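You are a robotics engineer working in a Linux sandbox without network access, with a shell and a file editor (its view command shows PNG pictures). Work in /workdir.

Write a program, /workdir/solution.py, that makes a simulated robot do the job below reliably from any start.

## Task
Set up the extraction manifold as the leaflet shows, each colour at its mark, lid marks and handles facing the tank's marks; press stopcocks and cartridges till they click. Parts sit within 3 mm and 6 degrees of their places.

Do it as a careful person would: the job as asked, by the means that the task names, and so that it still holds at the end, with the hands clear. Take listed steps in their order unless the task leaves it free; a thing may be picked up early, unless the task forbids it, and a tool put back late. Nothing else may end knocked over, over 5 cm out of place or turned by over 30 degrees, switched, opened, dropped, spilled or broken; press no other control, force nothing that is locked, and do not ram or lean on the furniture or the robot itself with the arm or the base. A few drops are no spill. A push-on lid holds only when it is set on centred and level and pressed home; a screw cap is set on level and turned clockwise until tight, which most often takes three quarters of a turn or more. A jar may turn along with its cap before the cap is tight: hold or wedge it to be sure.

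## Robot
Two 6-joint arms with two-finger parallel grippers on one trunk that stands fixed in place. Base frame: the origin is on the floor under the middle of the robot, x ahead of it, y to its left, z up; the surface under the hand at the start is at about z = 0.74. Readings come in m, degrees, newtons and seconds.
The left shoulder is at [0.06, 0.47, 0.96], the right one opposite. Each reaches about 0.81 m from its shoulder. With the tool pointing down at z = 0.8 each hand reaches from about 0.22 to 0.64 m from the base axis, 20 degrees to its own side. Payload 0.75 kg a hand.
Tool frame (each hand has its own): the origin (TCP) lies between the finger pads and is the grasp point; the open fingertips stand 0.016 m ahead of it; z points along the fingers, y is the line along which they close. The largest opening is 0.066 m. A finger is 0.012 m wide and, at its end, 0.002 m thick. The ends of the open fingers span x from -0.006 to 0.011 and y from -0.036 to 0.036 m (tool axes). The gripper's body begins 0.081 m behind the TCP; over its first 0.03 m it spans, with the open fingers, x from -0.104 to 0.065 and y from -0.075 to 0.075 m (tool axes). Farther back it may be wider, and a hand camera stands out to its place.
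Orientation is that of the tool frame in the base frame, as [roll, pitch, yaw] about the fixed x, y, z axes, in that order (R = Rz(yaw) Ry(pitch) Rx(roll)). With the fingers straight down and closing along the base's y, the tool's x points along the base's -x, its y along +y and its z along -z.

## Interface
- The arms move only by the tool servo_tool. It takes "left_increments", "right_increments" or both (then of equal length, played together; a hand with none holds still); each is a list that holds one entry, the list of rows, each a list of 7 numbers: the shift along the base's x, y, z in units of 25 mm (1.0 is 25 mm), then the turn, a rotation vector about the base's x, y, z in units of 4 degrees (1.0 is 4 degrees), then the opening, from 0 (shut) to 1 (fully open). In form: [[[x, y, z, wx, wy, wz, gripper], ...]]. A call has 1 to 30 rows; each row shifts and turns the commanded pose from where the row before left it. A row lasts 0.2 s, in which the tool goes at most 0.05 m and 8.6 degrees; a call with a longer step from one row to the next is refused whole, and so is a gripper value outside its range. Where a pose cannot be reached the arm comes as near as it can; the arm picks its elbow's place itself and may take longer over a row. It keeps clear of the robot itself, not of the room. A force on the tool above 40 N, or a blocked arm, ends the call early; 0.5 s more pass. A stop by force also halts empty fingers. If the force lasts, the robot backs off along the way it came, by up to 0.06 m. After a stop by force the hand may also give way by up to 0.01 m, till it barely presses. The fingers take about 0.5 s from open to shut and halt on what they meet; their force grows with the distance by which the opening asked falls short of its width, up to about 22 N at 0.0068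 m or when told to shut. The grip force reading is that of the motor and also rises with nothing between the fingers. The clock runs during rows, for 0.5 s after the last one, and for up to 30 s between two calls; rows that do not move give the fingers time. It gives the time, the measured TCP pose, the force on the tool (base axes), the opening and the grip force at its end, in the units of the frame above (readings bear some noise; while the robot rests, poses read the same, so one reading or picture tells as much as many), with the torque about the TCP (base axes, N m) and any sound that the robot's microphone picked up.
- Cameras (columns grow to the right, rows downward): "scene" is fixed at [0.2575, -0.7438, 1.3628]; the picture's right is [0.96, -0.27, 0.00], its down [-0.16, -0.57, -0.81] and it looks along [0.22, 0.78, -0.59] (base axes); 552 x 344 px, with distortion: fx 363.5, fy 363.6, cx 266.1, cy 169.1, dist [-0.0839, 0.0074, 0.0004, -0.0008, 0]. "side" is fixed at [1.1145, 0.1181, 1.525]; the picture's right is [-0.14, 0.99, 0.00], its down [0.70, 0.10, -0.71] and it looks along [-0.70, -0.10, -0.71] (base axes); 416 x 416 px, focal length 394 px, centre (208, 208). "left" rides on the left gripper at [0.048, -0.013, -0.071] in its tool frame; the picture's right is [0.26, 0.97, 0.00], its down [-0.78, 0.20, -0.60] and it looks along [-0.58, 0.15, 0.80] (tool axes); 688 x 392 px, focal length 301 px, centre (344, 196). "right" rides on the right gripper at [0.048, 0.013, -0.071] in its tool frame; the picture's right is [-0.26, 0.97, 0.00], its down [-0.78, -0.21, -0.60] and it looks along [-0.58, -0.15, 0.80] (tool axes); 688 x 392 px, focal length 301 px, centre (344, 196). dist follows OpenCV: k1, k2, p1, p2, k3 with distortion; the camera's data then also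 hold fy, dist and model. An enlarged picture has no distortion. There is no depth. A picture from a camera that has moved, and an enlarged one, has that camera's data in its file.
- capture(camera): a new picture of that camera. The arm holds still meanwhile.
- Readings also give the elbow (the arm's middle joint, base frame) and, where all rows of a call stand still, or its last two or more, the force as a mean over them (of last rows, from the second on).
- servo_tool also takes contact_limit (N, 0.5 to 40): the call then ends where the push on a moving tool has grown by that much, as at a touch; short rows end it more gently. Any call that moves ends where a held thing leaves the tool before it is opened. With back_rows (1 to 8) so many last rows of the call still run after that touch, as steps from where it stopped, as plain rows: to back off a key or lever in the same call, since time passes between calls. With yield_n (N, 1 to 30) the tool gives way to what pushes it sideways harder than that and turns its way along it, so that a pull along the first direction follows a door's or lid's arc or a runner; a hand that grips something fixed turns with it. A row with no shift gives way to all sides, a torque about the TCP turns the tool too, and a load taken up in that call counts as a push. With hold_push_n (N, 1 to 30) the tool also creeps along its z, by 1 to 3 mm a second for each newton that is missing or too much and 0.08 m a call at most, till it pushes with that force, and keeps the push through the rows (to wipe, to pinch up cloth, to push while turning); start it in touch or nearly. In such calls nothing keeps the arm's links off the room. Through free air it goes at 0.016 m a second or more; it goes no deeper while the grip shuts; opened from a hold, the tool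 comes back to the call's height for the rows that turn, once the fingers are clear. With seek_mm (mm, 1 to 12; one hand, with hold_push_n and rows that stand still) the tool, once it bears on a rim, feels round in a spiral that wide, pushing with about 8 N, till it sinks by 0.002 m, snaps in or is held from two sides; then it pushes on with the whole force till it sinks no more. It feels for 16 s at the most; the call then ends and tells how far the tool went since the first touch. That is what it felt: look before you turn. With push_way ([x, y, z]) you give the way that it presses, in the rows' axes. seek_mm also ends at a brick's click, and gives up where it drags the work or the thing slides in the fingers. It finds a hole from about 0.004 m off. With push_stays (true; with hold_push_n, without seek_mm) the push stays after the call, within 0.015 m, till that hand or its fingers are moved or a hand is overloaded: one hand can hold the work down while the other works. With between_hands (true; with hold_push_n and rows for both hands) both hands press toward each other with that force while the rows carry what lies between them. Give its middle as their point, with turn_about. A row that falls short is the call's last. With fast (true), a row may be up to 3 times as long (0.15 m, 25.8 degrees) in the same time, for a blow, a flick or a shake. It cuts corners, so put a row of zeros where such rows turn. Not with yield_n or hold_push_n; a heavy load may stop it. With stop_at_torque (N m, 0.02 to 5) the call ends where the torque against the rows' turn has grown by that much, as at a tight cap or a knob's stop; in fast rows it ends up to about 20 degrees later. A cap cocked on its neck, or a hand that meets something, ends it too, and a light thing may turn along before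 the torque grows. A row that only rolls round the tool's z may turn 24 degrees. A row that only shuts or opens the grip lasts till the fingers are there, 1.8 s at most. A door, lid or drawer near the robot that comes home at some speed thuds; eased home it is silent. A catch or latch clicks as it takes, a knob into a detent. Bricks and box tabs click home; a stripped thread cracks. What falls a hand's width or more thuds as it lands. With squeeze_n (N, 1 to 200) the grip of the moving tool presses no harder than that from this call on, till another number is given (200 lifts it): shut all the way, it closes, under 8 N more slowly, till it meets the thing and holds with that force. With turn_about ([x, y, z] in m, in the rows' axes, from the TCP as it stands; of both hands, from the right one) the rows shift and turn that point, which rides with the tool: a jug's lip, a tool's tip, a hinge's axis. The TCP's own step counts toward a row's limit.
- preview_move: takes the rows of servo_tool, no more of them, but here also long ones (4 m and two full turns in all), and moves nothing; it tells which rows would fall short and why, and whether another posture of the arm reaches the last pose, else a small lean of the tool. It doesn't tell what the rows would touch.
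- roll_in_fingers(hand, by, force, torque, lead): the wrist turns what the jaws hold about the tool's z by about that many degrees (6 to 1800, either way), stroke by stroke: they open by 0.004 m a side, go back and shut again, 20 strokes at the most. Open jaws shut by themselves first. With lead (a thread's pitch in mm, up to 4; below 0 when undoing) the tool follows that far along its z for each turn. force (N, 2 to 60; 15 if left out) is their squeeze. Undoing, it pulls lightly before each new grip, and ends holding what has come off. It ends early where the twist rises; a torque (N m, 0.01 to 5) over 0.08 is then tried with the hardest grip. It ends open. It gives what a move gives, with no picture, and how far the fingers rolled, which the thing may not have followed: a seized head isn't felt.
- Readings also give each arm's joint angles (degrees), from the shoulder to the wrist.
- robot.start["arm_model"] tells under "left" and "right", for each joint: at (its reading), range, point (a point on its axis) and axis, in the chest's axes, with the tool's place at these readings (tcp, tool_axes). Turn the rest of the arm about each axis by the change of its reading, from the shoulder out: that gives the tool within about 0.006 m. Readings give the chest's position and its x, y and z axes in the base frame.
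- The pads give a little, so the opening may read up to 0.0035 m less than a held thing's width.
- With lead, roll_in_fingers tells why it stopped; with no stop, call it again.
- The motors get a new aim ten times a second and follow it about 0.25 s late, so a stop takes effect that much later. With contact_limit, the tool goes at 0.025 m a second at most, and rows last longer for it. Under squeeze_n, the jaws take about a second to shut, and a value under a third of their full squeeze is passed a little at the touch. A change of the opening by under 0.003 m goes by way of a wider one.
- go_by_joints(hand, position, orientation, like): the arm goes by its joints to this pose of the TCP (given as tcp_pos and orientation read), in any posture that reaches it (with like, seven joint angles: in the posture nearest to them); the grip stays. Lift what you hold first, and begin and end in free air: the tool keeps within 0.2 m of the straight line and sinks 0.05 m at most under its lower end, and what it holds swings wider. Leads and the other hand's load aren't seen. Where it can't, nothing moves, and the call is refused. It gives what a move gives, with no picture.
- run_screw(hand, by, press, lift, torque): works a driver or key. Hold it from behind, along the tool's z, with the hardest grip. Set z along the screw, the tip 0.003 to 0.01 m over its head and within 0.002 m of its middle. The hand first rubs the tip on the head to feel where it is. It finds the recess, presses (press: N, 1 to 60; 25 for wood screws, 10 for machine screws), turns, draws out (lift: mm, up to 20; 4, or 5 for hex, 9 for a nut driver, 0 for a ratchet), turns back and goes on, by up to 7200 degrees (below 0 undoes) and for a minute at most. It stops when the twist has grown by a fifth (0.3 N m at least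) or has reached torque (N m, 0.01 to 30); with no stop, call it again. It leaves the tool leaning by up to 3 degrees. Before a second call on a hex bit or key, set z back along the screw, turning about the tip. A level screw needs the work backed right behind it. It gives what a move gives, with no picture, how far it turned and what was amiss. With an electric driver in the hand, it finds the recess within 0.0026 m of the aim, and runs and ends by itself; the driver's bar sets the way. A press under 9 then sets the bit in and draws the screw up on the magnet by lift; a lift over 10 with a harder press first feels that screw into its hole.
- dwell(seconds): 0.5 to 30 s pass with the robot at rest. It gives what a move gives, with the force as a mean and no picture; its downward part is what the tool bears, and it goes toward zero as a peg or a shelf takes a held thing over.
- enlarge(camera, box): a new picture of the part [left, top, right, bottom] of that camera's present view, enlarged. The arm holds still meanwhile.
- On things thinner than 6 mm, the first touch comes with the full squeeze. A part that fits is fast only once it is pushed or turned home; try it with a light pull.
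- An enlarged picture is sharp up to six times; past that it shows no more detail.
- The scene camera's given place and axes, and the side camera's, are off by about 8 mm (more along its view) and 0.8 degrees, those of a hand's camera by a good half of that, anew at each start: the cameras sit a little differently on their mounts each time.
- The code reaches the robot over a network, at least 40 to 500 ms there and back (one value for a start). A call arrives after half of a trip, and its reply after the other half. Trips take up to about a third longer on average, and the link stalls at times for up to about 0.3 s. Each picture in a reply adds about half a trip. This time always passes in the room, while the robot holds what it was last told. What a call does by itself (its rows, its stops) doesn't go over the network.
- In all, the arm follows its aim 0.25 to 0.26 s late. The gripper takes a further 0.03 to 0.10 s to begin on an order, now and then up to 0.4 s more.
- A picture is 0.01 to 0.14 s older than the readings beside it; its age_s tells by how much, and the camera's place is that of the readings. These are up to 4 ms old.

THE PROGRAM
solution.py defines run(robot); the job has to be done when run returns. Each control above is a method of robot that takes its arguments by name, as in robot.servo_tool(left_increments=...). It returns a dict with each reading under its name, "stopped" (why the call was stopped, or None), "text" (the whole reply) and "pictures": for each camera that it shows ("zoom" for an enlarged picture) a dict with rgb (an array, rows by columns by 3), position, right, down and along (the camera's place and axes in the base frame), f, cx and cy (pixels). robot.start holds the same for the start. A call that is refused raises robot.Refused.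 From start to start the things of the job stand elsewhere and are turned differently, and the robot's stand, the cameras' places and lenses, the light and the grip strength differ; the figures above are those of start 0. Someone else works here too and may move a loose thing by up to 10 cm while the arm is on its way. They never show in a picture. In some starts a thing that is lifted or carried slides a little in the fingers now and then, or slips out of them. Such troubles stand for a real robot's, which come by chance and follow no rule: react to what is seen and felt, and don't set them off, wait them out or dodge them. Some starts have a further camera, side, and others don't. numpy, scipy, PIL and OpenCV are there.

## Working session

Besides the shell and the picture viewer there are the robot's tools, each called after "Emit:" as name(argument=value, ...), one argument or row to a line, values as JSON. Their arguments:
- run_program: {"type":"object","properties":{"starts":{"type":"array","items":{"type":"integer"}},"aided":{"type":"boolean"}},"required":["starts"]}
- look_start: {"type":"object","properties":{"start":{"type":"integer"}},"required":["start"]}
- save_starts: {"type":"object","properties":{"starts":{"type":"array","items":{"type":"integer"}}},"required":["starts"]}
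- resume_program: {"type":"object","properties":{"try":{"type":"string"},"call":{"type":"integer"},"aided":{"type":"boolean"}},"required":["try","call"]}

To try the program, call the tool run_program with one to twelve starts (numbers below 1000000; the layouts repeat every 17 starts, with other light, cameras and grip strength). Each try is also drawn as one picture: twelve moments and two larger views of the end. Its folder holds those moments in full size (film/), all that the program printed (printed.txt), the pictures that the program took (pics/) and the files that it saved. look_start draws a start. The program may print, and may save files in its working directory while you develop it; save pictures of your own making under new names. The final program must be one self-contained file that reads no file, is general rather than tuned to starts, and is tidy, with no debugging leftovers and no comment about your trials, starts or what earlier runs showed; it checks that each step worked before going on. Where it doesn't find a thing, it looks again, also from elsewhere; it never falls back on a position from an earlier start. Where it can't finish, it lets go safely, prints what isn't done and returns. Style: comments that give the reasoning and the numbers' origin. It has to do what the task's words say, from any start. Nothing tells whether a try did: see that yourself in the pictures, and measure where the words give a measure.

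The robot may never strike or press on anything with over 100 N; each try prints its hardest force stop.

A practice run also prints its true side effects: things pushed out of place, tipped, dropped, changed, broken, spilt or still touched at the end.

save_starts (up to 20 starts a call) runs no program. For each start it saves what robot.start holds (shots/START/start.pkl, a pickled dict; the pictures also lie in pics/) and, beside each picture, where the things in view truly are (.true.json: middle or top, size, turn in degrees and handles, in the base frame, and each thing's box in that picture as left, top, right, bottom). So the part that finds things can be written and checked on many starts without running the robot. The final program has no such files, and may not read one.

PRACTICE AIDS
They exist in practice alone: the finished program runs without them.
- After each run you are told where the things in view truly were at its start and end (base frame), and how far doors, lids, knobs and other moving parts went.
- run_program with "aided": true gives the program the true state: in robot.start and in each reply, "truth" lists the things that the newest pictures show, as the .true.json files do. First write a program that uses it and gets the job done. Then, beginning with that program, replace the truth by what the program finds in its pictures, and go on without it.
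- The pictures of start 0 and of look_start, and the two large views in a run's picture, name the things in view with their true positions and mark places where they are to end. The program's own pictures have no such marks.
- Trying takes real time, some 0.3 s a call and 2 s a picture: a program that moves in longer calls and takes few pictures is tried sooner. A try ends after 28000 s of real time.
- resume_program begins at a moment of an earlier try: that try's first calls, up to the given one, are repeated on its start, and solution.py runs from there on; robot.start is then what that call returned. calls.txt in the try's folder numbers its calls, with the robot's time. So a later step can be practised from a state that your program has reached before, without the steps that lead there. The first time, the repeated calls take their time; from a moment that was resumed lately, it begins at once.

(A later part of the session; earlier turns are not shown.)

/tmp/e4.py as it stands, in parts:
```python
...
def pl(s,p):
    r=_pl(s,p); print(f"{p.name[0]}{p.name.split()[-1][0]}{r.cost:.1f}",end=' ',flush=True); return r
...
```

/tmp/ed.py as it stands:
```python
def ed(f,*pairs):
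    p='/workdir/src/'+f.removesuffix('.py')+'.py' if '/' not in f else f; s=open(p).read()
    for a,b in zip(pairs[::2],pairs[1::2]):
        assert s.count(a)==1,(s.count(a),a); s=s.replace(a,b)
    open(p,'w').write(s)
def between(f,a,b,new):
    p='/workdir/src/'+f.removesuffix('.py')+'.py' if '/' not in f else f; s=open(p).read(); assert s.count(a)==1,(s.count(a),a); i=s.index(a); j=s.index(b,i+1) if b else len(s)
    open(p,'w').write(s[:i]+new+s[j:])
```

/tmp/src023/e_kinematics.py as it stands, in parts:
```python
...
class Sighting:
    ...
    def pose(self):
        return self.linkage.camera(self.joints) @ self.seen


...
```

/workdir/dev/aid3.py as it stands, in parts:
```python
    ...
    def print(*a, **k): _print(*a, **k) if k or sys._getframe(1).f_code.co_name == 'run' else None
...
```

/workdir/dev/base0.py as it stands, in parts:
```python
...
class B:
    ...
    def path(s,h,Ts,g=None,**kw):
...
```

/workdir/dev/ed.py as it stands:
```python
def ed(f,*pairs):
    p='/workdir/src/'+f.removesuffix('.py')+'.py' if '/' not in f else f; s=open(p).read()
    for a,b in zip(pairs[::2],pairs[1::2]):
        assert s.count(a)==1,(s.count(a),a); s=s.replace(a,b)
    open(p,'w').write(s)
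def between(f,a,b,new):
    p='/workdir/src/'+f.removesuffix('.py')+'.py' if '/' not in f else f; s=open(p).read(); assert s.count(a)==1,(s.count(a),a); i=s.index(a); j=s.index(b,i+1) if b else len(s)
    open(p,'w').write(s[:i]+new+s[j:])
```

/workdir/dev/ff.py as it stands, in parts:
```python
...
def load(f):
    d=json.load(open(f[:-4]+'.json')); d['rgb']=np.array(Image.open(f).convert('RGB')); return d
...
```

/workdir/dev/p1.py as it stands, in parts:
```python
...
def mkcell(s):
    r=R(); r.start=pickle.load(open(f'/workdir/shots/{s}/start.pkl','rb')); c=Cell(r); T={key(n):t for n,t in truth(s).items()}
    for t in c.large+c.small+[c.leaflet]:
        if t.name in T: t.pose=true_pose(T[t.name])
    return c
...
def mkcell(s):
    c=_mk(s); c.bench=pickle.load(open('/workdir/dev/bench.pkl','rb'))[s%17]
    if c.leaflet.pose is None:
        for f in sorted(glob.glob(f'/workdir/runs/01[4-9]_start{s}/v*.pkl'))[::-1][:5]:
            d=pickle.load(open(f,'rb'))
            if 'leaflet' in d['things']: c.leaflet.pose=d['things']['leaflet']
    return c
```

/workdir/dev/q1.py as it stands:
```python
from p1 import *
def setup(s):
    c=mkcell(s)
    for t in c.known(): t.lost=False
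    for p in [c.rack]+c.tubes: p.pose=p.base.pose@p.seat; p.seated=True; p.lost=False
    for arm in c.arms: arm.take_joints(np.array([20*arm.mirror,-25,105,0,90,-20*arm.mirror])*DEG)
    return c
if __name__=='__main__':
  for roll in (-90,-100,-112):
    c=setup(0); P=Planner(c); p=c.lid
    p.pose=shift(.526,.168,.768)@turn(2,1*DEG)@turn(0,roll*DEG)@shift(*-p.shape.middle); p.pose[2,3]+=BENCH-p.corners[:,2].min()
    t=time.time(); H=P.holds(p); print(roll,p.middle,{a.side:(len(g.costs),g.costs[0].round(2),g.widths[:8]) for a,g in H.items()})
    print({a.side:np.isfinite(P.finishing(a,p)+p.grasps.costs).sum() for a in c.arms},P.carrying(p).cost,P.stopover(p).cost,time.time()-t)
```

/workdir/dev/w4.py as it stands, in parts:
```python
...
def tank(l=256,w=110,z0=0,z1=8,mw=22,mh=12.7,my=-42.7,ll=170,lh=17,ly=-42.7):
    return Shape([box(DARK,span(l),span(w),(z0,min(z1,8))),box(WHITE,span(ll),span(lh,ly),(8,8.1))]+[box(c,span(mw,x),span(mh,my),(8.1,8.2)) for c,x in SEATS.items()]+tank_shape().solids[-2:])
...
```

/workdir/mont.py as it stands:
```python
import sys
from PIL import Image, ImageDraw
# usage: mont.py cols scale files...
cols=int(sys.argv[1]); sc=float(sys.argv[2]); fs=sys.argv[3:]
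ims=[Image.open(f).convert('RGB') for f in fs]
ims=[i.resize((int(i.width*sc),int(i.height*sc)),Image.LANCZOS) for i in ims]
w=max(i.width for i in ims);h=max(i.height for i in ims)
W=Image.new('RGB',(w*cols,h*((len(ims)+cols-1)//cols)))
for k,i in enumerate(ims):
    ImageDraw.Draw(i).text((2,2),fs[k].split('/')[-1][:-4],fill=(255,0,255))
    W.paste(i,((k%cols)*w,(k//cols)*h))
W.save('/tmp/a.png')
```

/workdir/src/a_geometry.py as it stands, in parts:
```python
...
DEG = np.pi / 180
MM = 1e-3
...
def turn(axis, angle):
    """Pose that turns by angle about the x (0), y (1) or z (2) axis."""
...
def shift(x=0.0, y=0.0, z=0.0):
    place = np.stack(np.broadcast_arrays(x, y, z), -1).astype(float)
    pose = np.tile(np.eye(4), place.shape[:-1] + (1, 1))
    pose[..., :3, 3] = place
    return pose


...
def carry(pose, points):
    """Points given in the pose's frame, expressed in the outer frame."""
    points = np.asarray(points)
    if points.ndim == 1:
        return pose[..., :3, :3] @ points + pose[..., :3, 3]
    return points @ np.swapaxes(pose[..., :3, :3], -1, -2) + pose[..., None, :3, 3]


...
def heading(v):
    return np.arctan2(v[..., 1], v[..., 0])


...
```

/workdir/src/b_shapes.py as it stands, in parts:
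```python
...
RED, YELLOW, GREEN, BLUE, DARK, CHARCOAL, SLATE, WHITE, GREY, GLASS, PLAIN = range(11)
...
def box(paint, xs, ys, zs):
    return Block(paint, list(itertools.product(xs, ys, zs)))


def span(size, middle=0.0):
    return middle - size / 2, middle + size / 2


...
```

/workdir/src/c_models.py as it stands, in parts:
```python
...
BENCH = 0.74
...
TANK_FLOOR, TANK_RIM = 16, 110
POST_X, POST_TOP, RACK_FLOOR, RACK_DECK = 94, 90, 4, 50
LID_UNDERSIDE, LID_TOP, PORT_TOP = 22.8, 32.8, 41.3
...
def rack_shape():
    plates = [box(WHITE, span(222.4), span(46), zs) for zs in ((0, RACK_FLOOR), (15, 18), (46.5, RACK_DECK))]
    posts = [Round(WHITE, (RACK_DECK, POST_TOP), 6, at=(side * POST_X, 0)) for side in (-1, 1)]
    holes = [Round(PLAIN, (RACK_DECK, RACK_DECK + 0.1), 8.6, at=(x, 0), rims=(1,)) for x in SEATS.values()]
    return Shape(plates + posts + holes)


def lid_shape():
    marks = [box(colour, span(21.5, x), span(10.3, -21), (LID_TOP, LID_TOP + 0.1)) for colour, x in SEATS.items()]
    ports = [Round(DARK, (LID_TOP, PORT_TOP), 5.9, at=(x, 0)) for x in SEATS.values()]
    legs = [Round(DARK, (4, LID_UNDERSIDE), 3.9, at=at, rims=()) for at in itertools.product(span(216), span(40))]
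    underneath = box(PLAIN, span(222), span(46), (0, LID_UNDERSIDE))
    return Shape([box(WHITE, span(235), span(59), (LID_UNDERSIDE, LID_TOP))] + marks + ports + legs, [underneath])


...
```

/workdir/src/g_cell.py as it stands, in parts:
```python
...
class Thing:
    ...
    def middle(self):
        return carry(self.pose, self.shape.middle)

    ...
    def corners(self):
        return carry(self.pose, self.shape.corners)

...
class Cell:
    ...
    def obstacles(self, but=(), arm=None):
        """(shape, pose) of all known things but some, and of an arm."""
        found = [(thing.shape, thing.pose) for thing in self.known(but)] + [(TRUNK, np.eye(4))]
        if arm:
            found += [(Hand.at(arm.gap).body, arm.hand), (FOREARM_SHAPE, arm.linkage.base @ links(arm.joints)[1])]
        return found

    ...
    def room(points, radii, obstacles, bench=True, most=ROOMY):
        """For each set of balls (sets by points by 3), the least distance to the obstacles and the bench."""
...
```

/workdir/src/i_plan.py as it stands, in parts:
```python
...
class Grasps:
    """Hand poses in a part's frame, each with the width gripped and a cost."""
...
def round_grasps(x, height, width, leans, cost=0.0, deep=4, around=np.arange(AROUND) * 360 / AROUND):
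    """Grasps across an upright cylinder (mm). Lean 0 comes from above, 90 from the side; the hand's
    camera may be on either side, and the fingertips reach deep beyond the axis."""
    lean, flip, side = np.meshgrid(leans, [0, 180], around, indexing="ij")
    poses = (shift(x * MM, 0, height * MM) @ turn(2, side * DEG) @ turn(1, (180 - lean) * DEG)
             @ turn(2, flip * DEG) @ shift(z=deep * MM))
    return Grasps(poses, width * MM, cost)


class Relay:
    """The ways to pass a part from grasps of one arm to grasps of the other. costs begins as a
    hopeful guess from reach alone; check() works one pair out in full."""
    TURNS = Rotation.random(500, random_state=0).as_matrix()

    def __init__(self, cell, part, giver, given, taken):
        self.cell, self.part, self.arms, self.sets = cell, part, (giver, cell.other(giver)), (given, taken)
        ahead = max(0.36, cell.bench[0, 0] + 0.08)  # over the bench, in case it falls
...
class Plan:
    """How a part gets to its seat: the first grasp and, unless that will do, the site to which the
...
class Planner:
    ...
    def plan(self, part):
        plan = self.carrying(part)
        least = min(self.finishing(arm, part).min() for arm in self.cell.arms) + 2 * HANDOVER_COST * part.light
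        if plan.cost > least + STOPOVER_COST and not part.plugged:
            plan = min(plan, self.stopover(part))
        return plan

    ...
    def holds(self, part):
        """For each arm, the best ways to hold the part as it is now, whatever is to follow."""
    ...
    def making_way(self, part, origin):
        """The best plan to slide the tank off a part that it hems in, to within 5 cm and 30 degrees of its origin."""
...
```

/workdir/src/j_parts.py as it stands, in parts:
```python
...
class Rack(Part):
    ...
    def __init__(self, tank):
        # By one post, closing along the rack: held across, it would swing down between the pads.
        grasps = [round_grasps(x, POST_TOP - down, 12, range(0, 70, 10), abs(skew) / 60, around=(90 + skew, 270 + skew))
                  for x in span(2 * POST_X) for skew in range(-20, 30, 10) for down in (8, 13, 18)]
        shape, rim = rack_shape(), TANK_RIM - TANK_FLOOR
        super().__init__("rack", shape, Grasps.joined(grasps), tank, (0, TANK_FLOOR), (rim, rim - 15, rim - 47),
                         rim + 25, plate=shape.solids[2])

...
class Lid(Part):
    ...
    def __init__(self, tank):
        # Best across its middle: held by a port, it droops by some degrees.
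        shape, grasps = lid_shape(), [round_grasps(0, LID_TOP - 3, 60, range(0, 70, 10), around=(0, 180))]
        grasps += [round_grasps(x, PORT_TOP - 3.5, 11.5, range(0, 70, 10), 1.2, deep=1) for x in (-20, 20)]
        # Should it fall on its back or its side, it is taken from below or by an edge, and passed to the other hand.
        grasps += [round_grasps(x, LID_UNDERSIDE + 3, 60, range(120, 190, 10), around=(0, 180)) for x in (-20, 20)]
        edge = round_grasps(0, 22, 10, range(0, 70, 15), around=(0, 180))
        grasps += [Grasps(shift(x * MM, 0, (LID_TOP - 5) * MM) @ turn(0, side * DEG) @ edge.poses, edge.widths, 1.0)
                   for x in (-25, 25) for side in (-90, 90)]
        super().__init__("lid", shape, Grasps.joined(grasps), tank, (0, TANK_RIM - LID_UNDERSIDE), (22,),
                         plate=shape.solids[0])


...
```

```bash
cd /workdir; sed -n '/^class Shape/,$p' src/b_shapes.py; cd dev; cat > e_.py <<'E'
from ed import *
ed('c_models','''    underneath = box(PLAIN, span(222), span(46), (0, LID_UNDERSIDE))
''','''    underneath = [box(PLAIN, xs, ys, (0, LID_UNDERSIDE))  # round the needles and each pair of legs
                  for xs, ys in ((span(222), span(16)), (span(8, -108), span(46)), (span(8, 108), span(46)))]
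''','legs, [underneath])','legs, underneath)')
E
python3 e_.py; cat v1.py | head -20; cat > q3.py <<'E'
from q1 import *
name=sys.argv[1]; rolls=eval(sys.argv[2]); bad=0; n=0
for s in map(int,sys.argv[3:]):
    rng=np.random.default_rng(s); c=setup(s); P=Planner(c); p=getattr(c,name)
    if name=='rack':
        c2=mkcell(s)
        for a,b in zip([c.rack]+c.tubes,[c2.rack]+c2.tubes): a.pose=b.pose; a.seated=False
    p0=p.pose.copy(); out=[]; p.handled=True
    for roll in rolls:
        for k in range(3000):
            f=rng.uniform(0.1,1); xy=p0[:2,3]*(1-f)+f*c.tank.pose[:2,3]+rng.normal(0,.03,2); h0=heading(p0[:3,0]); dh=(heading(c.tank.pose[:3,0])-h0+np.pi)%(2*np.pi)-np.pi
            p.pose=shift(*xy,.8)@turn(2,h0+f*dh+rng.normal(0,.3))@turn(0,roll*DEG)@shift(*-p.shape.middle); p.pose[2,3]+=BENCH+rng.choice([0,.009])-p.corners[:,2].min()
            if c.room(carry(p.pose,p.shape.skin),0,c.obstacles([p]+c.stopcocks+c.cartridges),bench=False)>0.0003 and c.room(carry(p.pose,p.shape.skin),0,c.obstacles(c.large),bench=False)>0 and p.middle[0]>.3: break
        t=time.time(); pl=P.plan(p); tag=''
        if not pl<Plan(): tag='H' if P.holds(p) else 'x'; tag+='' if P.making_way(p,c.tank.pose)<Plan() else '!'
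        out.append(f"{roll}:{pl.cost:.0f}{tag}{'h' if pl.next_grasp else 's' if pl.site is not None else ''}({time.time()-t:.0f}s)")
    print(s,*out,flush=True)
E
cd ..; ./mk.sh; cd dev; export OPENBLAS_NUM_THREADS=1; (timeout 280 python3 q3.py lid 76,-76,112,-112,162,-162 0 1 2 3 > /tmp/o1 &  timeout 280 python3 q3.py lid 76,-76,112,-112,162,-162 4 6 7 8 > /tmp/o2; wait); cat /tmp/o1 /tmp/o2; python3 q1.py | tail -2
```

```text
class Shape:
    """Several solids in one frame. Unseen ones only count for keeping clear; glazed is a space behind glass."""

    def __init__(self, solids, unseen=(), glazed=None):
        self.solids, self.glazed = list(solids), glazed and Shape([glazed])
        self.bodies = [s for s in self.solids + list(unseen) if np.ptp(s.corners, axis=0).min() > 0.5 * MM]
        self.planes = np.concatenate([s.planes for s in self.solids]).astype(np.float32)
        self.first_plane = np.cumsum([0] + [len(s.planes) for s in self.solids])
        self.paints = np.array([s.paint for s in self.solids])
        self.corners = np.concatenate([s.corners for s in self.solids + list(unseen)])
        self.middle = (self.corners.min(0) + self.corners.max(0)) / 2
        self.half = np.ptp(self.corners, axis=0) / 2
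        self.radius = np.linalg.norm(self.corners - self.middle, axis=1).max()
        self.edges = [np.concatenate(part) for part in zip(*[s.edges for s in self.solids if not s.sunk])]

    def skin(self):
        return np.concatenate([body.skin(np.clip(self.radius / 10, 4 * MM, 12 * MM)) for body in self.bodies])

    def encloses(self, point):
        return self.glazed and (np.abs(point - self.glazed.middle) < self.glazed.half - [0, 0, 20 * MM]).all()

    def cast(self, eye, points, shrink=0.0):
        """Where the ray from the eye to each point first meets the shape (1: at the point), and the paint."""
        normals = self.planes[:, :3]
        room = (self.planes[:, 3] - shrink - normals @ eye).astype(np.float32)[:, None]
        rate = normals @ (points - eye).astype(np.float32).T + np.float32(1e-12)
        reach = room / rate
        ins, outs = np.where(rate < 0, reach, np.float32(0)), np.where(rate > 0, reach, np.float32(1e9))
        hits = np.empty((len(self.solids), len(points)), np.float32)
        for k, (a, b) in enumerate(zip(self.first_plane, self.first_plane[1:])):
            enter = ins[a:b].max(0)
            hits[k] = np.where(enter < outs[a:b].min(0), enter, np.inf)
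            if self.solids[k].sunk:
                hits[k] -= self.solids[k].sunk / np.linalg.norm(points - eye, axis=1)
        nearest = hits.min(0)
        return nearest, np.where(np.isfinite(nearest), self.paints[hits.argmin(0)], PLAIN)

    def lines(self, eye):
        """Points and directions on all lines that may show as an edge from the eye."""
        parts = [self.edges] + [s.flanks(eye) for s in self.solids if isinstance(s, Round)]
        parts += [(s.edges[0] + s.sunk * unit(eye - s.edges[0]), s.edges[1]) for s in self.solids if s.sunk]
        return [np.concatenate(part) for part in zip(*parts)]

    def distances(self, points, far):
        """How far outside the shape each point lies (on the low side near corners), up to far."""
        out = np.full(len(points), far, np.float32)
        near = np.flatnonzero((np.abs(points - self.middle) < self.half + far).all(1))
        if len(near):
            close = points[near].T
            for body in self.bodies:
                out[near] = np.minimum(out[near], (body.planes[:, :3] @ close - body.planes[:, 3:]).max(0))
        return out


import sys; sys.path.insert(0,'/workdir/dev')
import util0, base0, json, glob, pickle, time, os
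for f in sorted(glob.glob('/workdir/src/*.py')): exec(compile(open(f).read(),f,'exec'))
np.set_printoptions(precision=2,suppress=True,linewidth=170)
U=np.array([MM]*3+[DEG]*3)
def campose(p):
    T=np.eye(4); u,_,V=np.linalg.svd(np.c_[p['right'],p['down'],p['along']]); T[:3,:3]=u@V; T[:3,3]=p['position']; return T
CN={v:k for k,v in COLOURS.items()}
def shape_of(n):
    w=n.split()
    if 'tank' in n: return tank_shape()
    if 'leaflet' in n: return leaflet_shape()
    if 'rack' in n: return rack_shape()
    if 'lid' in n: return lid_shape()
    if 'tube board' in n: return tube_board_shape()
    if 'board' in n: return cartridge_board_shape()
    return dict(tube=tube_shape,stopcock=stopcock_shape,cartridge=cartridge_shape)[w[-1]](CN[w[0]])
_S={}
def true_pose(t):
    n=t['name']
0 76:2(0s) -76:3(8s) 112:9h(13s) -112:5s(10s) 162:8h(10s) -162:8h(10s)
1 76:2(0s) -76:8h(13s) 112:infx(4s) -112:8h(13s) 162:8h(13s) -162:8h(12s)
2 76:5s(8s) -76:8h(13s) 112:7s(13s) -112:infx!(0s) 162:infx!(0s) -162:7h(12s)
3 76:5s(6s) -76:2(0s) 112:9h(11s) -112:infx!(1s) 162:9h(11s) -162:8h(10s)
4 76:2(0s) -76:2(0s) 112:2(0s) -112:5s(6s) 162:8h(11s) -162:8h(11s)
6 76:1(0s) -76:2(0s) 112:8h(12s) -112:5s(14s) 162:7h(11s) -162:7h(12s)
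7 76:5s(5s) -76:8h(11s) 112:5s(14s) -112:8h(12s) 162:7h(11s) -162:7h(12s)
8 76:2(0s) -76:5s(4s) 112:8h(13s) -112:8h(12s) 162:7h(10s) -162:7h(11s)
-112 [0.53 0.17 0.77] {'left': (21, np.float64(1.01), array([0.01, 0.01, 0.01, 0.01, 0.01, 0.01, 0.01, 0.01]))}
{'left': np.int64(330), 'right': np.int64(84)} 8.764976018497599 inf 10.846457242965698
```

```bash
cd /workdir; cat dev/aid3.py | cut -c1-260; cat lg.sh; cd dev;  export OPENBLAS_NUM_THREADS=1; (timeout 280 python3 q3.py rack 90,-90,90,-90,30 0 1 2 3 > /tmp/o1 &  timeout 280 python3 q3.py rack 90,-90,90,-90,30 4 6 7 8 > /tmp/o2; wait); cat /tmp/o1 /tmp/o2
```

```text
def _wrap(cls, name, before=None, after=None):
    f = getattr(cls, name)
    def g(self, *a, **k):
        if before: note(*before(self, *a))
        t = time.process_time(); r = f(self, *a, **k)
        if after: note(*after(self, r, *a), *([f'cpu {time.process_time() - t:.0f}'] if time.process_time() - t > 2 else []))
        return r
    setattr(cls, name, g)
def _off(s): o = s.offsets() / MM; return f"off {o.mean(0)} zmax {o[:, 2].max():.1f} ang {step_between(s.at(0), s.part.pose)[3:] / DEG}"
_wrap(Planner, 'plan', after=lambda s, r, p: ('PLAN', p.name, r, '' if r.site is None else r.site[:3, 3] / MM))
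_wrap(Gauge, 'ranked', after=lambda s, r, *a: ('vantage', len(r)))
_wrap(Gauge, 'measure', after=lambda s, r, *a: ('MEASURE' if isinstance(s, Fitter) else 'TAP', r, _off(s), truly(s.part)))
_wrap(Plugger, 'press', before=lambda s: ('touch', _off(s)), after=lambda s, r: ('pressed', s.cell.missing_clicks, _off(s)))
_wrap(Arm, 'ease_onto', before=lambda s, p, t: ('ease', (carry(s.hand, p) - t) / MM), after=lambda s, r, p, t: ('eased', (carry(s.hand, p) - t) / MM))
_wrap(Fitter, 'enter', after=lambda s, r, c, *a: ('ENTERED', c / MM, _off(s)))
_wrap(Arm, 'bear_down', before=lambda s, f, *p: ('bear', f))
_wrap(Job, 'install', after=lambda s, r, p: ('RESULT', p.name, p.seated, truly(p)))
_wrap(Job, 'recover', before=lambda s, *a: ('TROUBLE', sys.exc_info()[1]))
_wrap(Cell, 'lose', before=lambda s, t: ('LOSE', t.name, sys._getframe(2).f_code.co_name))
_rc = Cell.reconsider
def rc_(self, views, part, *a):
    p = part.pose; _rc(self, views, part, *a)
    if part.pose is not p: note('RECONSIDERED', part.name, step_between(p, part.pose) / U6)
Cell.reconsider = rc_
_wrap(Planner, 'making_way', after=lambda s, r, p, o: ('PLAN slide', r, '' if r.site is None else step_between(o, r.site) / U6))
_wrap(Handler, 'slide_tank', after=lambda s, r, p: ('SLID miss', step_between(p.site, s.cell.tank.pose) / U6))
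_install = Job.install
def install_(self, part):
    c = self.cell
    pickle.dump(dict(arms=[(a.linkage.errors, a.linkage.lens, a.gains, a.aim, a.opening, a.clicks, a.mount, a.wide) for a in c.arms], things=[(t.pose, t.lost, t.seated, t.plugged) for t in c.large + c.small], bench=c.bench, truth=DBG['truth'], calls=DBG['calls
    note('INSTALL', part.name)
    if part.name == os.environ.get('STOP', globals().get('STOP')) or DBG['calls'] > globals().get('MAXCALLS', 2500): raise SystemExit
    _install(self, part)
Job.install = install_
_survey = Finder.survey
def survey_(self):
    c = self.cell
    if not globals().get('STATE'):
        _survey(self)
        for t in c.large + c.small: note('SURVEY', t.name, 'LOST' if t.lost else versus(t, t.pose))
        return
    d = pickle.load(open(STATE, 'rb')); DBG['truth'] = d['truth']; DBG['calls'] = d['calls']
    for a, (e, *rest) in zip(c.arms, d['arms']): a.linkage.set_errors(e); a.linkage.lens, a.gains, a.aim, a.opening, a.clicks, a.mount, a.wide = rest
    for t, s in zip(c.large + c.small, d['things']): t.pose, t.lost, t.seated, t.plugged = s
    c.bench = d['bench']
Finder.survey = survey_
def run(robot):
    global print
    _print = __import__("builtins").print
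    def print(*a, **k): _print(*a, **k) if k or sys._getframe(1).f_code.co_name == 'run' else None
    if globals().get('STATE') and 'left_joint angles' not in robot.start: robot.start.update({k: v for k, v in robot.dwell(seconds=0.5).items() if k != 'pictures'})
    robot = Spy(robot); t0 = time.time(); job = Job(robot); cell = job.cell
    try: job.assemble(); job.stand_back()
    except SystemExit: pass
    except Exception: note(traceback.format_exc()); print(traceback.format_exc()[-400:])
    if DBG['truth']:
        for cam in robot.start.get('pictures', ()):
            if cam in ('scene', 'side'): robot.capture(camera=cam)
        for p in [cell.rack, cell.lid] + cell.small: note('END', p.name, truly(p))
    print('seated', sum(t.seated for t in cell.known()), 'missing', cell.missing_clicks, DBG['calls'], DBG['pics'], round(time.time() - t0), round(time.process_time()), __import__("resource").getrusage(0).ru_maxrss // 1024)
#!/bin/bash
# lg.sh run from to [v]  : log lines between call numbers
awk -v a=$2 -v b=$3 -v v=${4:-0} '{c=substr($2,2)+0; if(c>=a&&c<=b&&(v||$3!~/^v[0-9]/)) {$1=""; print}}' /workdir/runs/$1/log.txt | sed 's/ yaw [-0-9./]*//; s/ zmax [-0-9.]*//' | cut -c2-150
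0 90:infx(6s) -90:6s(12s) 90:4(12s) -90:infx!(0s) 30:1(0s)
1 90:3(2s) -90:4(13s) 90:3(0s) -90:5s(13s) 30:2(0s)
2 90:6s(14s) -90:infx!(1s) 90:3(0s) -90:infx!(0s) 30:2(0s)
3 90:4(1s) -90:infx!(1s) 90:4(0s) -90:infx!(1s) 30:2(0s)
4 90:infx(2s) -90:6s(11s) 90:infx(2s) -90:3(0s) 30:2(0s)
6 90:infx(5s) -90:4s(10s) 90:infx!(0s) -90:6s(14s) 30:1(0s)
7 90:infx!(3s) -90:5(5s) 90:3(0s) -90:5s(4s) 30:2(0s)
8 90:5s(8s) -90:4s(6s) 90:6s(9s) -90:5s(4s) 30:1(0s)
```

```bash
cd /workdir/dev; cat > e_.py <<'E'
from ed import *
ed('i_plan','''    return Grasps(poses, width * MM, cost)

''','''    return Grasps(poses, width * MM, cost)


def edge_grasps(xs, y, z, width, cost):
    """Grasps over either long edge of a level slab, with the fingertips at y from its middle line (mm)."""
    edge = round_grasps(0, y, width, range(0, 70, 15), deep=0, around=(0, 180))
    return [Grasps(shift(x * MM, 0, z * MM) @ turn(0, side * DEG) @ edge.poses, edge.widths, cost)
            for x in xs for side in (-90, 90)]

''')
ed('j_parts','''        edge = round_grasps(0, 22, 10, range(0, 70, 15), around=(0, 180))
        grasps += [Grasps(shift(x * MM, 0, (LID_TOP - 5) * MM) @ turn(0, side * DEG) @ edge.poses, edge.widths, 1.0)
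                   for x in (-25, 25) for side in (-90, 90)]
''','''        grasps += edge_grasps((-12, 12), 15, LID_TOP - 5, 10, 1.0)
''','''        shape, rim = rack_shape(), TANK_RIM - TANK_FLOOR
''','''        grasps += edge_grasps((0,), 10, RACK_DECK / 2, RACK_DECK + 6, 0.5)  # should it fall on its side
        shape, rim = rack_shape(), TANK_RIM - TANK_FLOOR
''')
E
python3 e_.py; export OPENBLAS_NUM_THREADS=1; (timeout 280 python3 q3.py rack 90,-90,90,-90 0 2 3 4 6 7 > /tmp/o1 &  timeout 280 python3 q3.py lid 76,-76,112,-112 0 1 2 3 6 7 > /tmp/o2; wait); cat /tmp/o1 /tmp/o2
```

```text
0 90:9h(14s) -90:6s(13s) 90:4(12s) -90:9h(11s)
2 90:6s(12s) -90:9h(12s) 90:3(0s) -90:9h(10s)
3 90:4(1s) -90:9h(11s) 90:4(0s) -90:9h(11s)
4 90:11h(11s) -90:6s(10s) 90:9h(10s) -90:3(0s)
6 90:9h(11s) -90:4s(10s) 90:infx!(0s) -90:6s(10s)
7 90:9h(13s) -90:5(4s) 90:3(0s) -90:5s(6s)
0 76:2(0s) -76:3(6s) 112:9h(11s) -112:5s(10s)
1 76:2(0s) -76:8h(12s) 112:infx(4s) -112:8h(11s)
2 76:5s(7s) -76:8h(11s) 112:7s(14s) -112:infx!(1s)
3 76:5s(6s) -76:2(0s) 112:9h(11s) -112:infx!(1s)
6 76:1(0s) -76:2(0s) 112:9h(12s) -112:5s(11s)
7 76:5s(5s) -76:8h(10s) 112:5s(11s) -112:8h(8s)
```

```bash
cd /workdir; cat src/f_arm.py | sed -n '1,239p' | sed -n '/def send/,$p'; ls runs/027_start111/film; tail -3 runs/027_start111/calls.txt; grep -c . runs/027_start111/calls.txt; grep -v -E "servo_tool *$|enlarge *$|capture *$" runs/027_start111/calls.txt | head
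```

```text
    def send(self, aims, **options):
        """Take the motors' aim through these TCP poses, a row each where the rows' limits allow."""
        rows = []
        for aim in aims:
            step = step_between(self.aim, aim) / np.repeat([25 * MM, 4 * DEG], 3)
            count = int(max(np.linalg.norm(step[:3]), np.linalg.norm(step[3:])) / 1.95) + 1
            rows += [(step / count).tolist() + [float(np.clip(self.opening / WIDE_OPEN, 0, 1))]] * count
            self.aim = aim
        for batch in np.array_split(rows, (len(rows) + 29) // 30):
            reply = self.robot.servo_tool(**{self.side + "_increments": [batch.tolist()]}, **options)
            self.read(self.listen(reply))
            if reply["stopped"]:
                self.aim = self.aim_for(self.joints)
                raise Trouble(f"the {self.side} arm was stopped: {reply['stopped']}")

    def follow(self, path, free=True):
        """Go through the joint angles, a row each. Moving joints are aimed ahead by their friction lag.

        A last row takes that lead off again, or the joints would creep on. In free air, what they
        then miss tells how far off the aim was thought to be.
        """
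        path = np.vstack([self.joints, path])
        moving = np.ptp(path, axis=0) > LEAST_STEP
        leads = friction_lag(path[1:]) * np.sign(np.diff(path, axis=0)) * moving
        self.send(self.aim_for(np.vstack([path[1:] + leads, [path[-1] + leads[-1]] * 2, path[-1]])))
        if free:
            miss = self.joints_near(path[-1], self.tcp(self.joints)) - path[-1]
            stirred = moving | (np.abs(self.joints - path[0]) > 2 * LEAST_STEP)
            # Each landing also scatters by about 0.8 mm, so a short move is only half believed.
            share = 0.85 if max(np.ptp(path, axis=0).max() / 20, np.abs(miss[:3]).max()) > 0.4 * DEG else 0.45
            self.aim = nudged(self.aim, share * self.tcp_rates(path[-1]) @ (miss * stirred))

    def joint_line(self, start, end, pace=1.0):
        """Rows straight through joint space: at full pace 30 mm or 6 degrees of the tool each, eased at the ends."""
        poses = self.tcp(np.linspace(start, end, 7))
        distance, angle = np.sum([apart(a, b) for a, b in zip(poses, poses[1:])], 0)
        count = int(max(distance / 0.03, angle / (6 * DEG), np.abs(end - start).max() / FASTEST_JOINT) / pace) + 2
        speeds = np.r_[0.5, np.ones(count - 2), 0.5]
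        return start + (end - start) * (np.cumsum(speeds) / speeds.sum())[:, None]

    def carrying_way(self, goal, rise):
        """Joint angles that take the load straight toward the goal, bowed up by rise; a heavy one stays level."""
        middle, weights = self.load.shape.middle, np.repeat([1, 0 if self.load.light else 0.2], [3, 2])
        start, end = self.linkage.hand(np.array([self.joints, goal])) @ self.in_hand @ shift(*middle)
        vias = [self.joints]
        for k in range(1, 8):
            via = vias[-1] + (goal - vias[-1]) / (9 - k)
            target = shift(z=rise * min(k, 8 - k, 1.5) / 1.5) @ (start + (end - start) * k / 8)
            for _ in range(4):
                load = self.linkage.hand(via) @ self.in_hand @ shift(*middle)
                rates = self.linkage.rates(via, load[:3, 3])[:5, :6] * weights[:, None]
                miss = np.r_[(target - load)[:3, 3], cross(load[:3, 2], target[:3, 2])[:2]] * weights
                via = np.clip(via + np.linalg.solve(rates.T @ rates + 2e-3 * np.eye(6), rates.T @ miss), *JOINT_RANGE)
            vias.append(via)
        return vias[1:]

    def straight_path(self, hand, stride):
        start = self.hand
        step = step_between(start, hand)
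        count = int(max(np.linalg.norm(step[:3]) / stride, np.linalg.norm(step[3:]) / (3 * DEG))) + 1
        path = [self.joints]
        for k in range(1, count + 1):
            joints = self.joints_for(nudged(start, step * k / count))
            path += list(np.linspace(path[-1], joints, int(np.abs(joints - path[-1]).max() / FASTEST_JOINT) + 2)[1:])
        return np.array(path[1:])

    def glide(self, hand, stride=12 * MM, free=True):
        self.follow(self.straight_path(hand, stride), free)

    def settle(self, hand, tolerance=1 * MM, points=np.zeros((1, 3)), loose=None, tries=5):
        """Land again and again till the points (in the hand's frame) are in place; along loose they matter less."""
        for _ in range(tries):
            miss = carry(self.hand, points) - carry(hand, points)
            if loose is not None:
                miss -= 0.6 * np.outer(miss @ loose, loose)
            if np.linalg.norm(miss, axis=1).max() < tolerance:
                return
            before = self.hand
            self.glide(hand, 8 * MM)
            if apart(self.hand, hand)[0] > max(5 * MM, 2 * apart(self.hand, before)[0]):
                raise Trouble(f"the {self.side} hand is blocked")

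    def ease_onto(self, point, target):
        """Bring a point of the hand down to the target, and within half a millimetre of it across.

        Rows that turn the tool scatter; rows that only shift it do not. And friction leaves each
        joint the same lag if it always comes the same way: from above, the waist swung in from one side.
        """
        lag = friction_lag(self.joints)
        side = lag[0] * self.tcp_rates(self.joints)[:3, 0]
        loop = (np.outer([0.5, 1, 1, 1, 1, 1, 1, 0.75, 0.5, 0.3, 0.15, 0, 0], 22 * MM * UP)
                + np.outer([0, 0, 1.9, 1.9, -1, -1, 0, 0, 0, 0, 0, 0, 0], side))
        self.send(shift(*loop.T) @ self.aim)
        for count in range(9):
            x, y, z = target - carry(self.hand, point)
            if np.hypot(x, y) > (0.45 + 0.05 * count) * MM and count < 7:
                self.send(shift(*loop.T) @ shift(x, y, max(z, 0)) @ self.aim)
            elif z < -1.5 * MM:
                self.lower(min(-z, 2 * MM - 0.6 * z))  # the next loop comes down faster, and farther
            else:
                break
        above = self.joints_for(shift(z=22 * MM) @ self.hand)
        self.aim = self.aim_for(self.joints + np.clip(self.joints - above, -lag, lag))

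    def lower(self, depth):
        self.send(shift(z=-np.r_[np.arange(3 * MM, depth, 3 * MM), depth, depth]) @ self.aim)

    def bear_down(self, force, point, touching):
        """Press down at a point and stay so. From the joint angles at the touch, each joint is aimed
        ahead by as much as it gives under that force, so that little of it goes sideways."""
        self.follow([touching - force * self.linkage.rates(touching, point)[2, :6] / STIFFNESS], free=False)

    def grip(self, opening):
        self.opening = opening
        self.send([self.aim] * 3)

    def picture(self, box=None):
        """A picture from the hand's camera, whole or of a box in it; it also tells where the arm has crept."""
        if box is None:
            reply = self.robot.capture(camera=self.side)
        else:
            reply = self.robot.enlarge(camera=self.side, box=[float(v) for v in box])
        picture = self.listen(reply)["pictures"][self.side if box is None else "zoom"]
        # The camera's given place is the TCP's reading plus one offset in the tool's axes and another,
        # of up to 2 mm, in the base's. Both are fitted to all pictures so far.
        camera, tcp = camera_in(picture), camera_in(picture) @ inverse(self.mount)
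        self.mountings.append(np.c_[tcp[:3, :3], np.eye(3), (camera - self.tcp(self.joints))[:3, 3]])
        equations = np.vstack(self.mountings)
        offsets = np.linalg.lstsq(equations[:, :6], equations[:, 6], rcond=None)[0]
        tcp[:3, 3] = camera[:3, 3] - equations[-3:, :6] @ offsets
        self.take_joints(self.joints_near(self.joints, tcp))
        return picture


00_0s.png
01_56s.png
02_132s.png
03_214s.png
04_332s.png
05_515s.png
06_834s.png
07_1034s.png
08_1280s.png
09_1581s.png
10_1949s.png
11_2317s.png
1303 2309.7 s servo_tool
1304 2311.0 s servo_tool
1305 2316.9 s servo_tool
1305
```

```bash
cd /workdir; rm -f /tmp/a.png; P=runs/027_start111/pics; ls $P | grep png | sort -n | wc -l; python3 mont.py 8 0.3 $(ls $P | grep png | sort -n | awk -F_ '$1>690 && $1<1000' | awk 'NR%2==1' | head -72 | sed "s#^#$P/#")
```

```text
633
```

View /tmp/a.png

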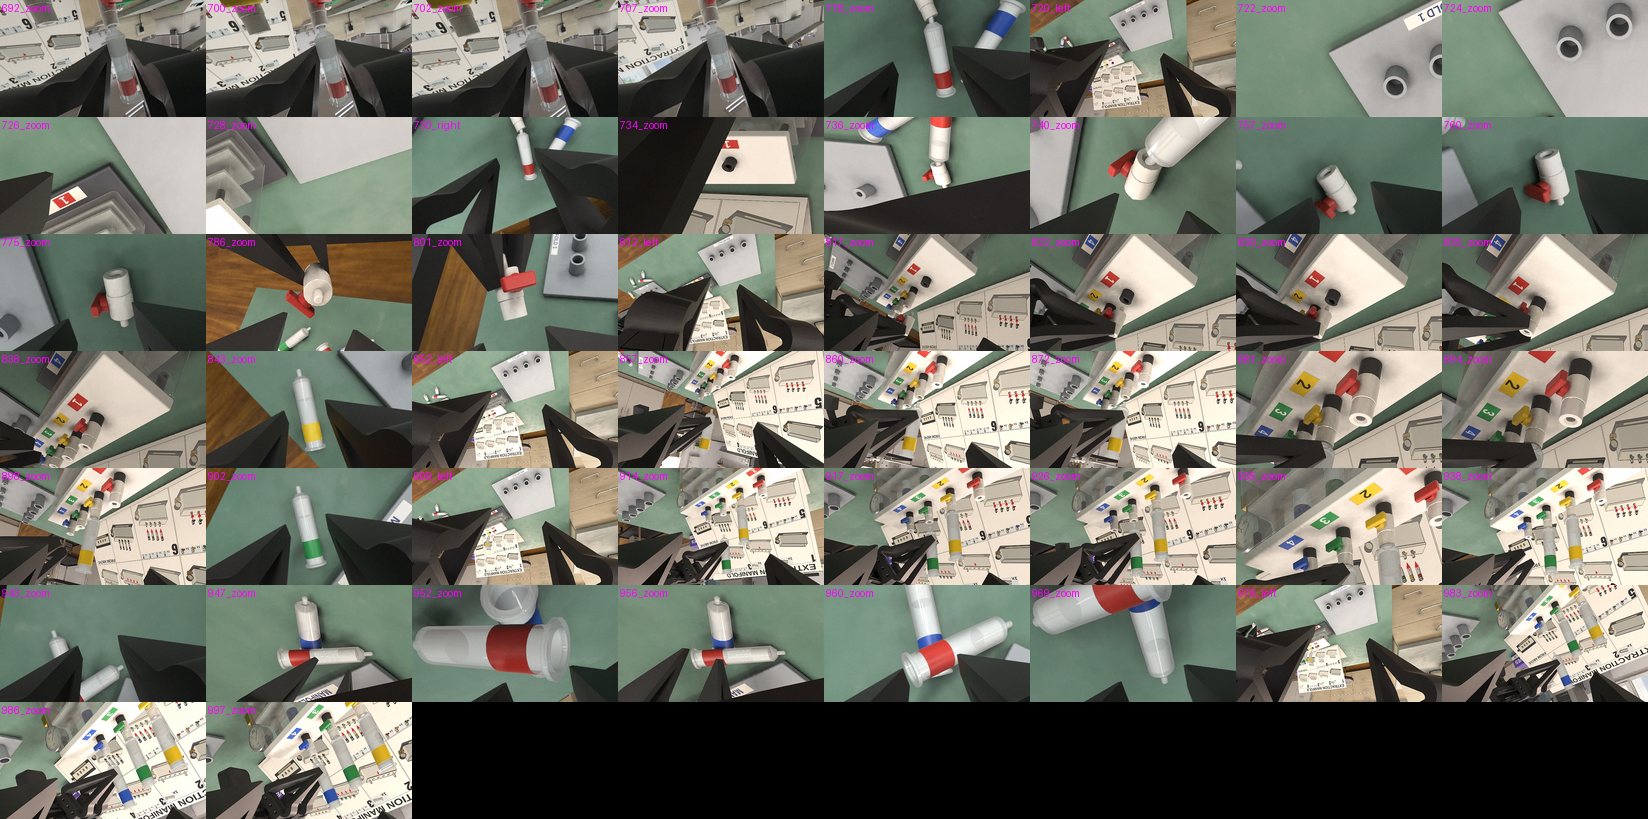

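```bash
cd /workdir; rm -f /tmp/a.png; P=runs/027_start111/pics; python3 mont.py 5 0.45 $(ls $P | grep png | sort -n | awk -F_ '($1>655 && $1<720) || ($1>958 && $1<980) || ($1>1002 && $1<1016)' | head -40 | sed "s#^#$P/#")
```

```text
(no output)
```

View /tmp/a.png

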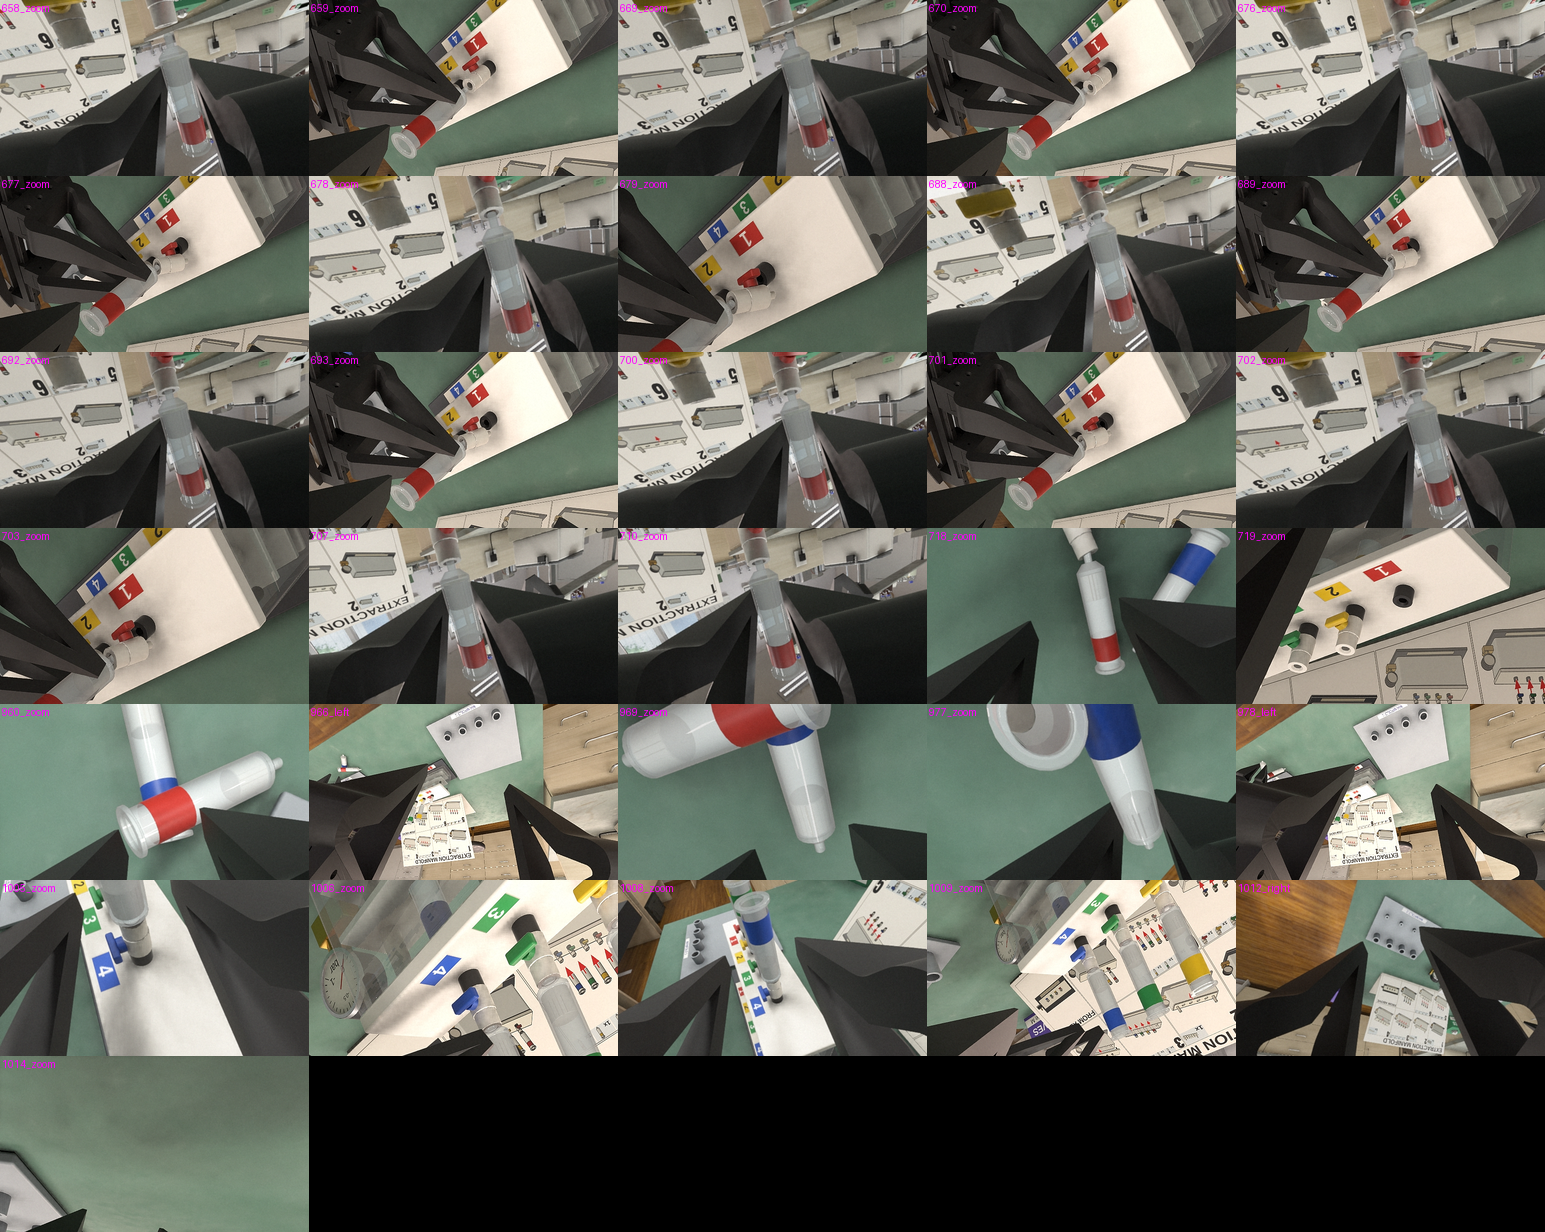

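```bash
cd /workdir; python3 - <<'E'
import json,glob,os
P='runs/027_start111/pics/'
for f in sorted(glob.glob(P+'*.json'),key=lambda f:int(os.path.basename(f).split('_')[0])):
    n=int(os.path.basename(f).split('_')[0])
    if 625<n<712:
        d=json.load(open(f)); print(n,[round(v*1000) for v in d['position']],[round(v,2) for v in d['along']],round(d['f']),{k:d[k] for k in d if 'time' in k or k=='call'})
E
rm -f /tmp/a.png; P=runs/027_start111/pics; python3 mont.py 4 0.55 $(ls $P | grep png | sort -n | awk -F_ '($1>632 && $1<678)' | tail -12 | sed "s#^#$P/#")
```

```text
629 [490, 93, 932] [0.58, -0.77, -0.25] 546 {}
630 [360, -124, 958] [0.71, 0.7, -0.08] 897 {}
634 [490, 94, 918] [0.58, -0.77, -0.25] 534 {}
635 [360, -124, 958] [0.71, 0.7, -0.08] 989 {}
637 [485, 109, 959] [0.58, -0.77, -0.25] 848 {}
638 [360, -124, 958] [0.71, 0.7, -0.08] 944 {}
640 [248, 408, 1173] [0.66, -0.29, -0.69] 301 {}
642 [278, -140, 884] [0.39, -0.1, -0.92] 473 {}
648 [266, -139, 878] [0.41, -0.1, -0.91] 339 {}
649 [247, 408, 1173] [0.66, -0.29, -0.69] 301 {}
653 [449, 102, 929] [0.85, 0.39, 0.35] 301 {}
654 [510, 298, 1046] [0.38, -0.76, -0.52] 488 {}
658 [451, 99, 895] [0.85, 0.4, 0.34] 343 {}
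659 [510, 298, 1046] [0.38, -0.76, -0.52] 629 {}
669 [449, 100, 893] [0.85, 0.39, 0.36] 350 {}
670 [509, 298, 1046] [0.38, -0.76, -0.52] 643 {}
676 [451, 99, 893] [0.85, 0.39, 0.36] 349 {}
677 [509, 298, 1046] [0.38, -0.77, -0.52] 637 {}
678 [451, 99, 893] [0.85, 0.39, 0.36] 373 {}
679 [509, 298, 1046] [0.38, -0.77, -0.52] 894 {}
688 [449, 100, 886] [0.86, 0.38, 0.35] 344 {}
689 [509, 298, 1046] [0.38, -0.77, -0.52] 649 {}
692 [451, 98, 899] [0.84, 0.41, 0.34] 342 {}
693 [509, 298, 1046] [0.38, -0.77, -0.52] 621 {}
700 [452, 97, 892] [0.84, 0.41, 0.36] 350 {}
701 [509, 298, 1046] [0.38, -0.77, -0.52] 633 {}
702 [452, 97, 891] [0.84, 0.41, 0.36] 366 {}
703 [509, 298, 1046] [0.38, -0.77, -0.52] 913 {}
707 [452, 97, 933] [0.84, 0.4, 0.36] 345 {}
710 [452, 98, 934] [0.84, 0.4, 0.36] 345 {}
```

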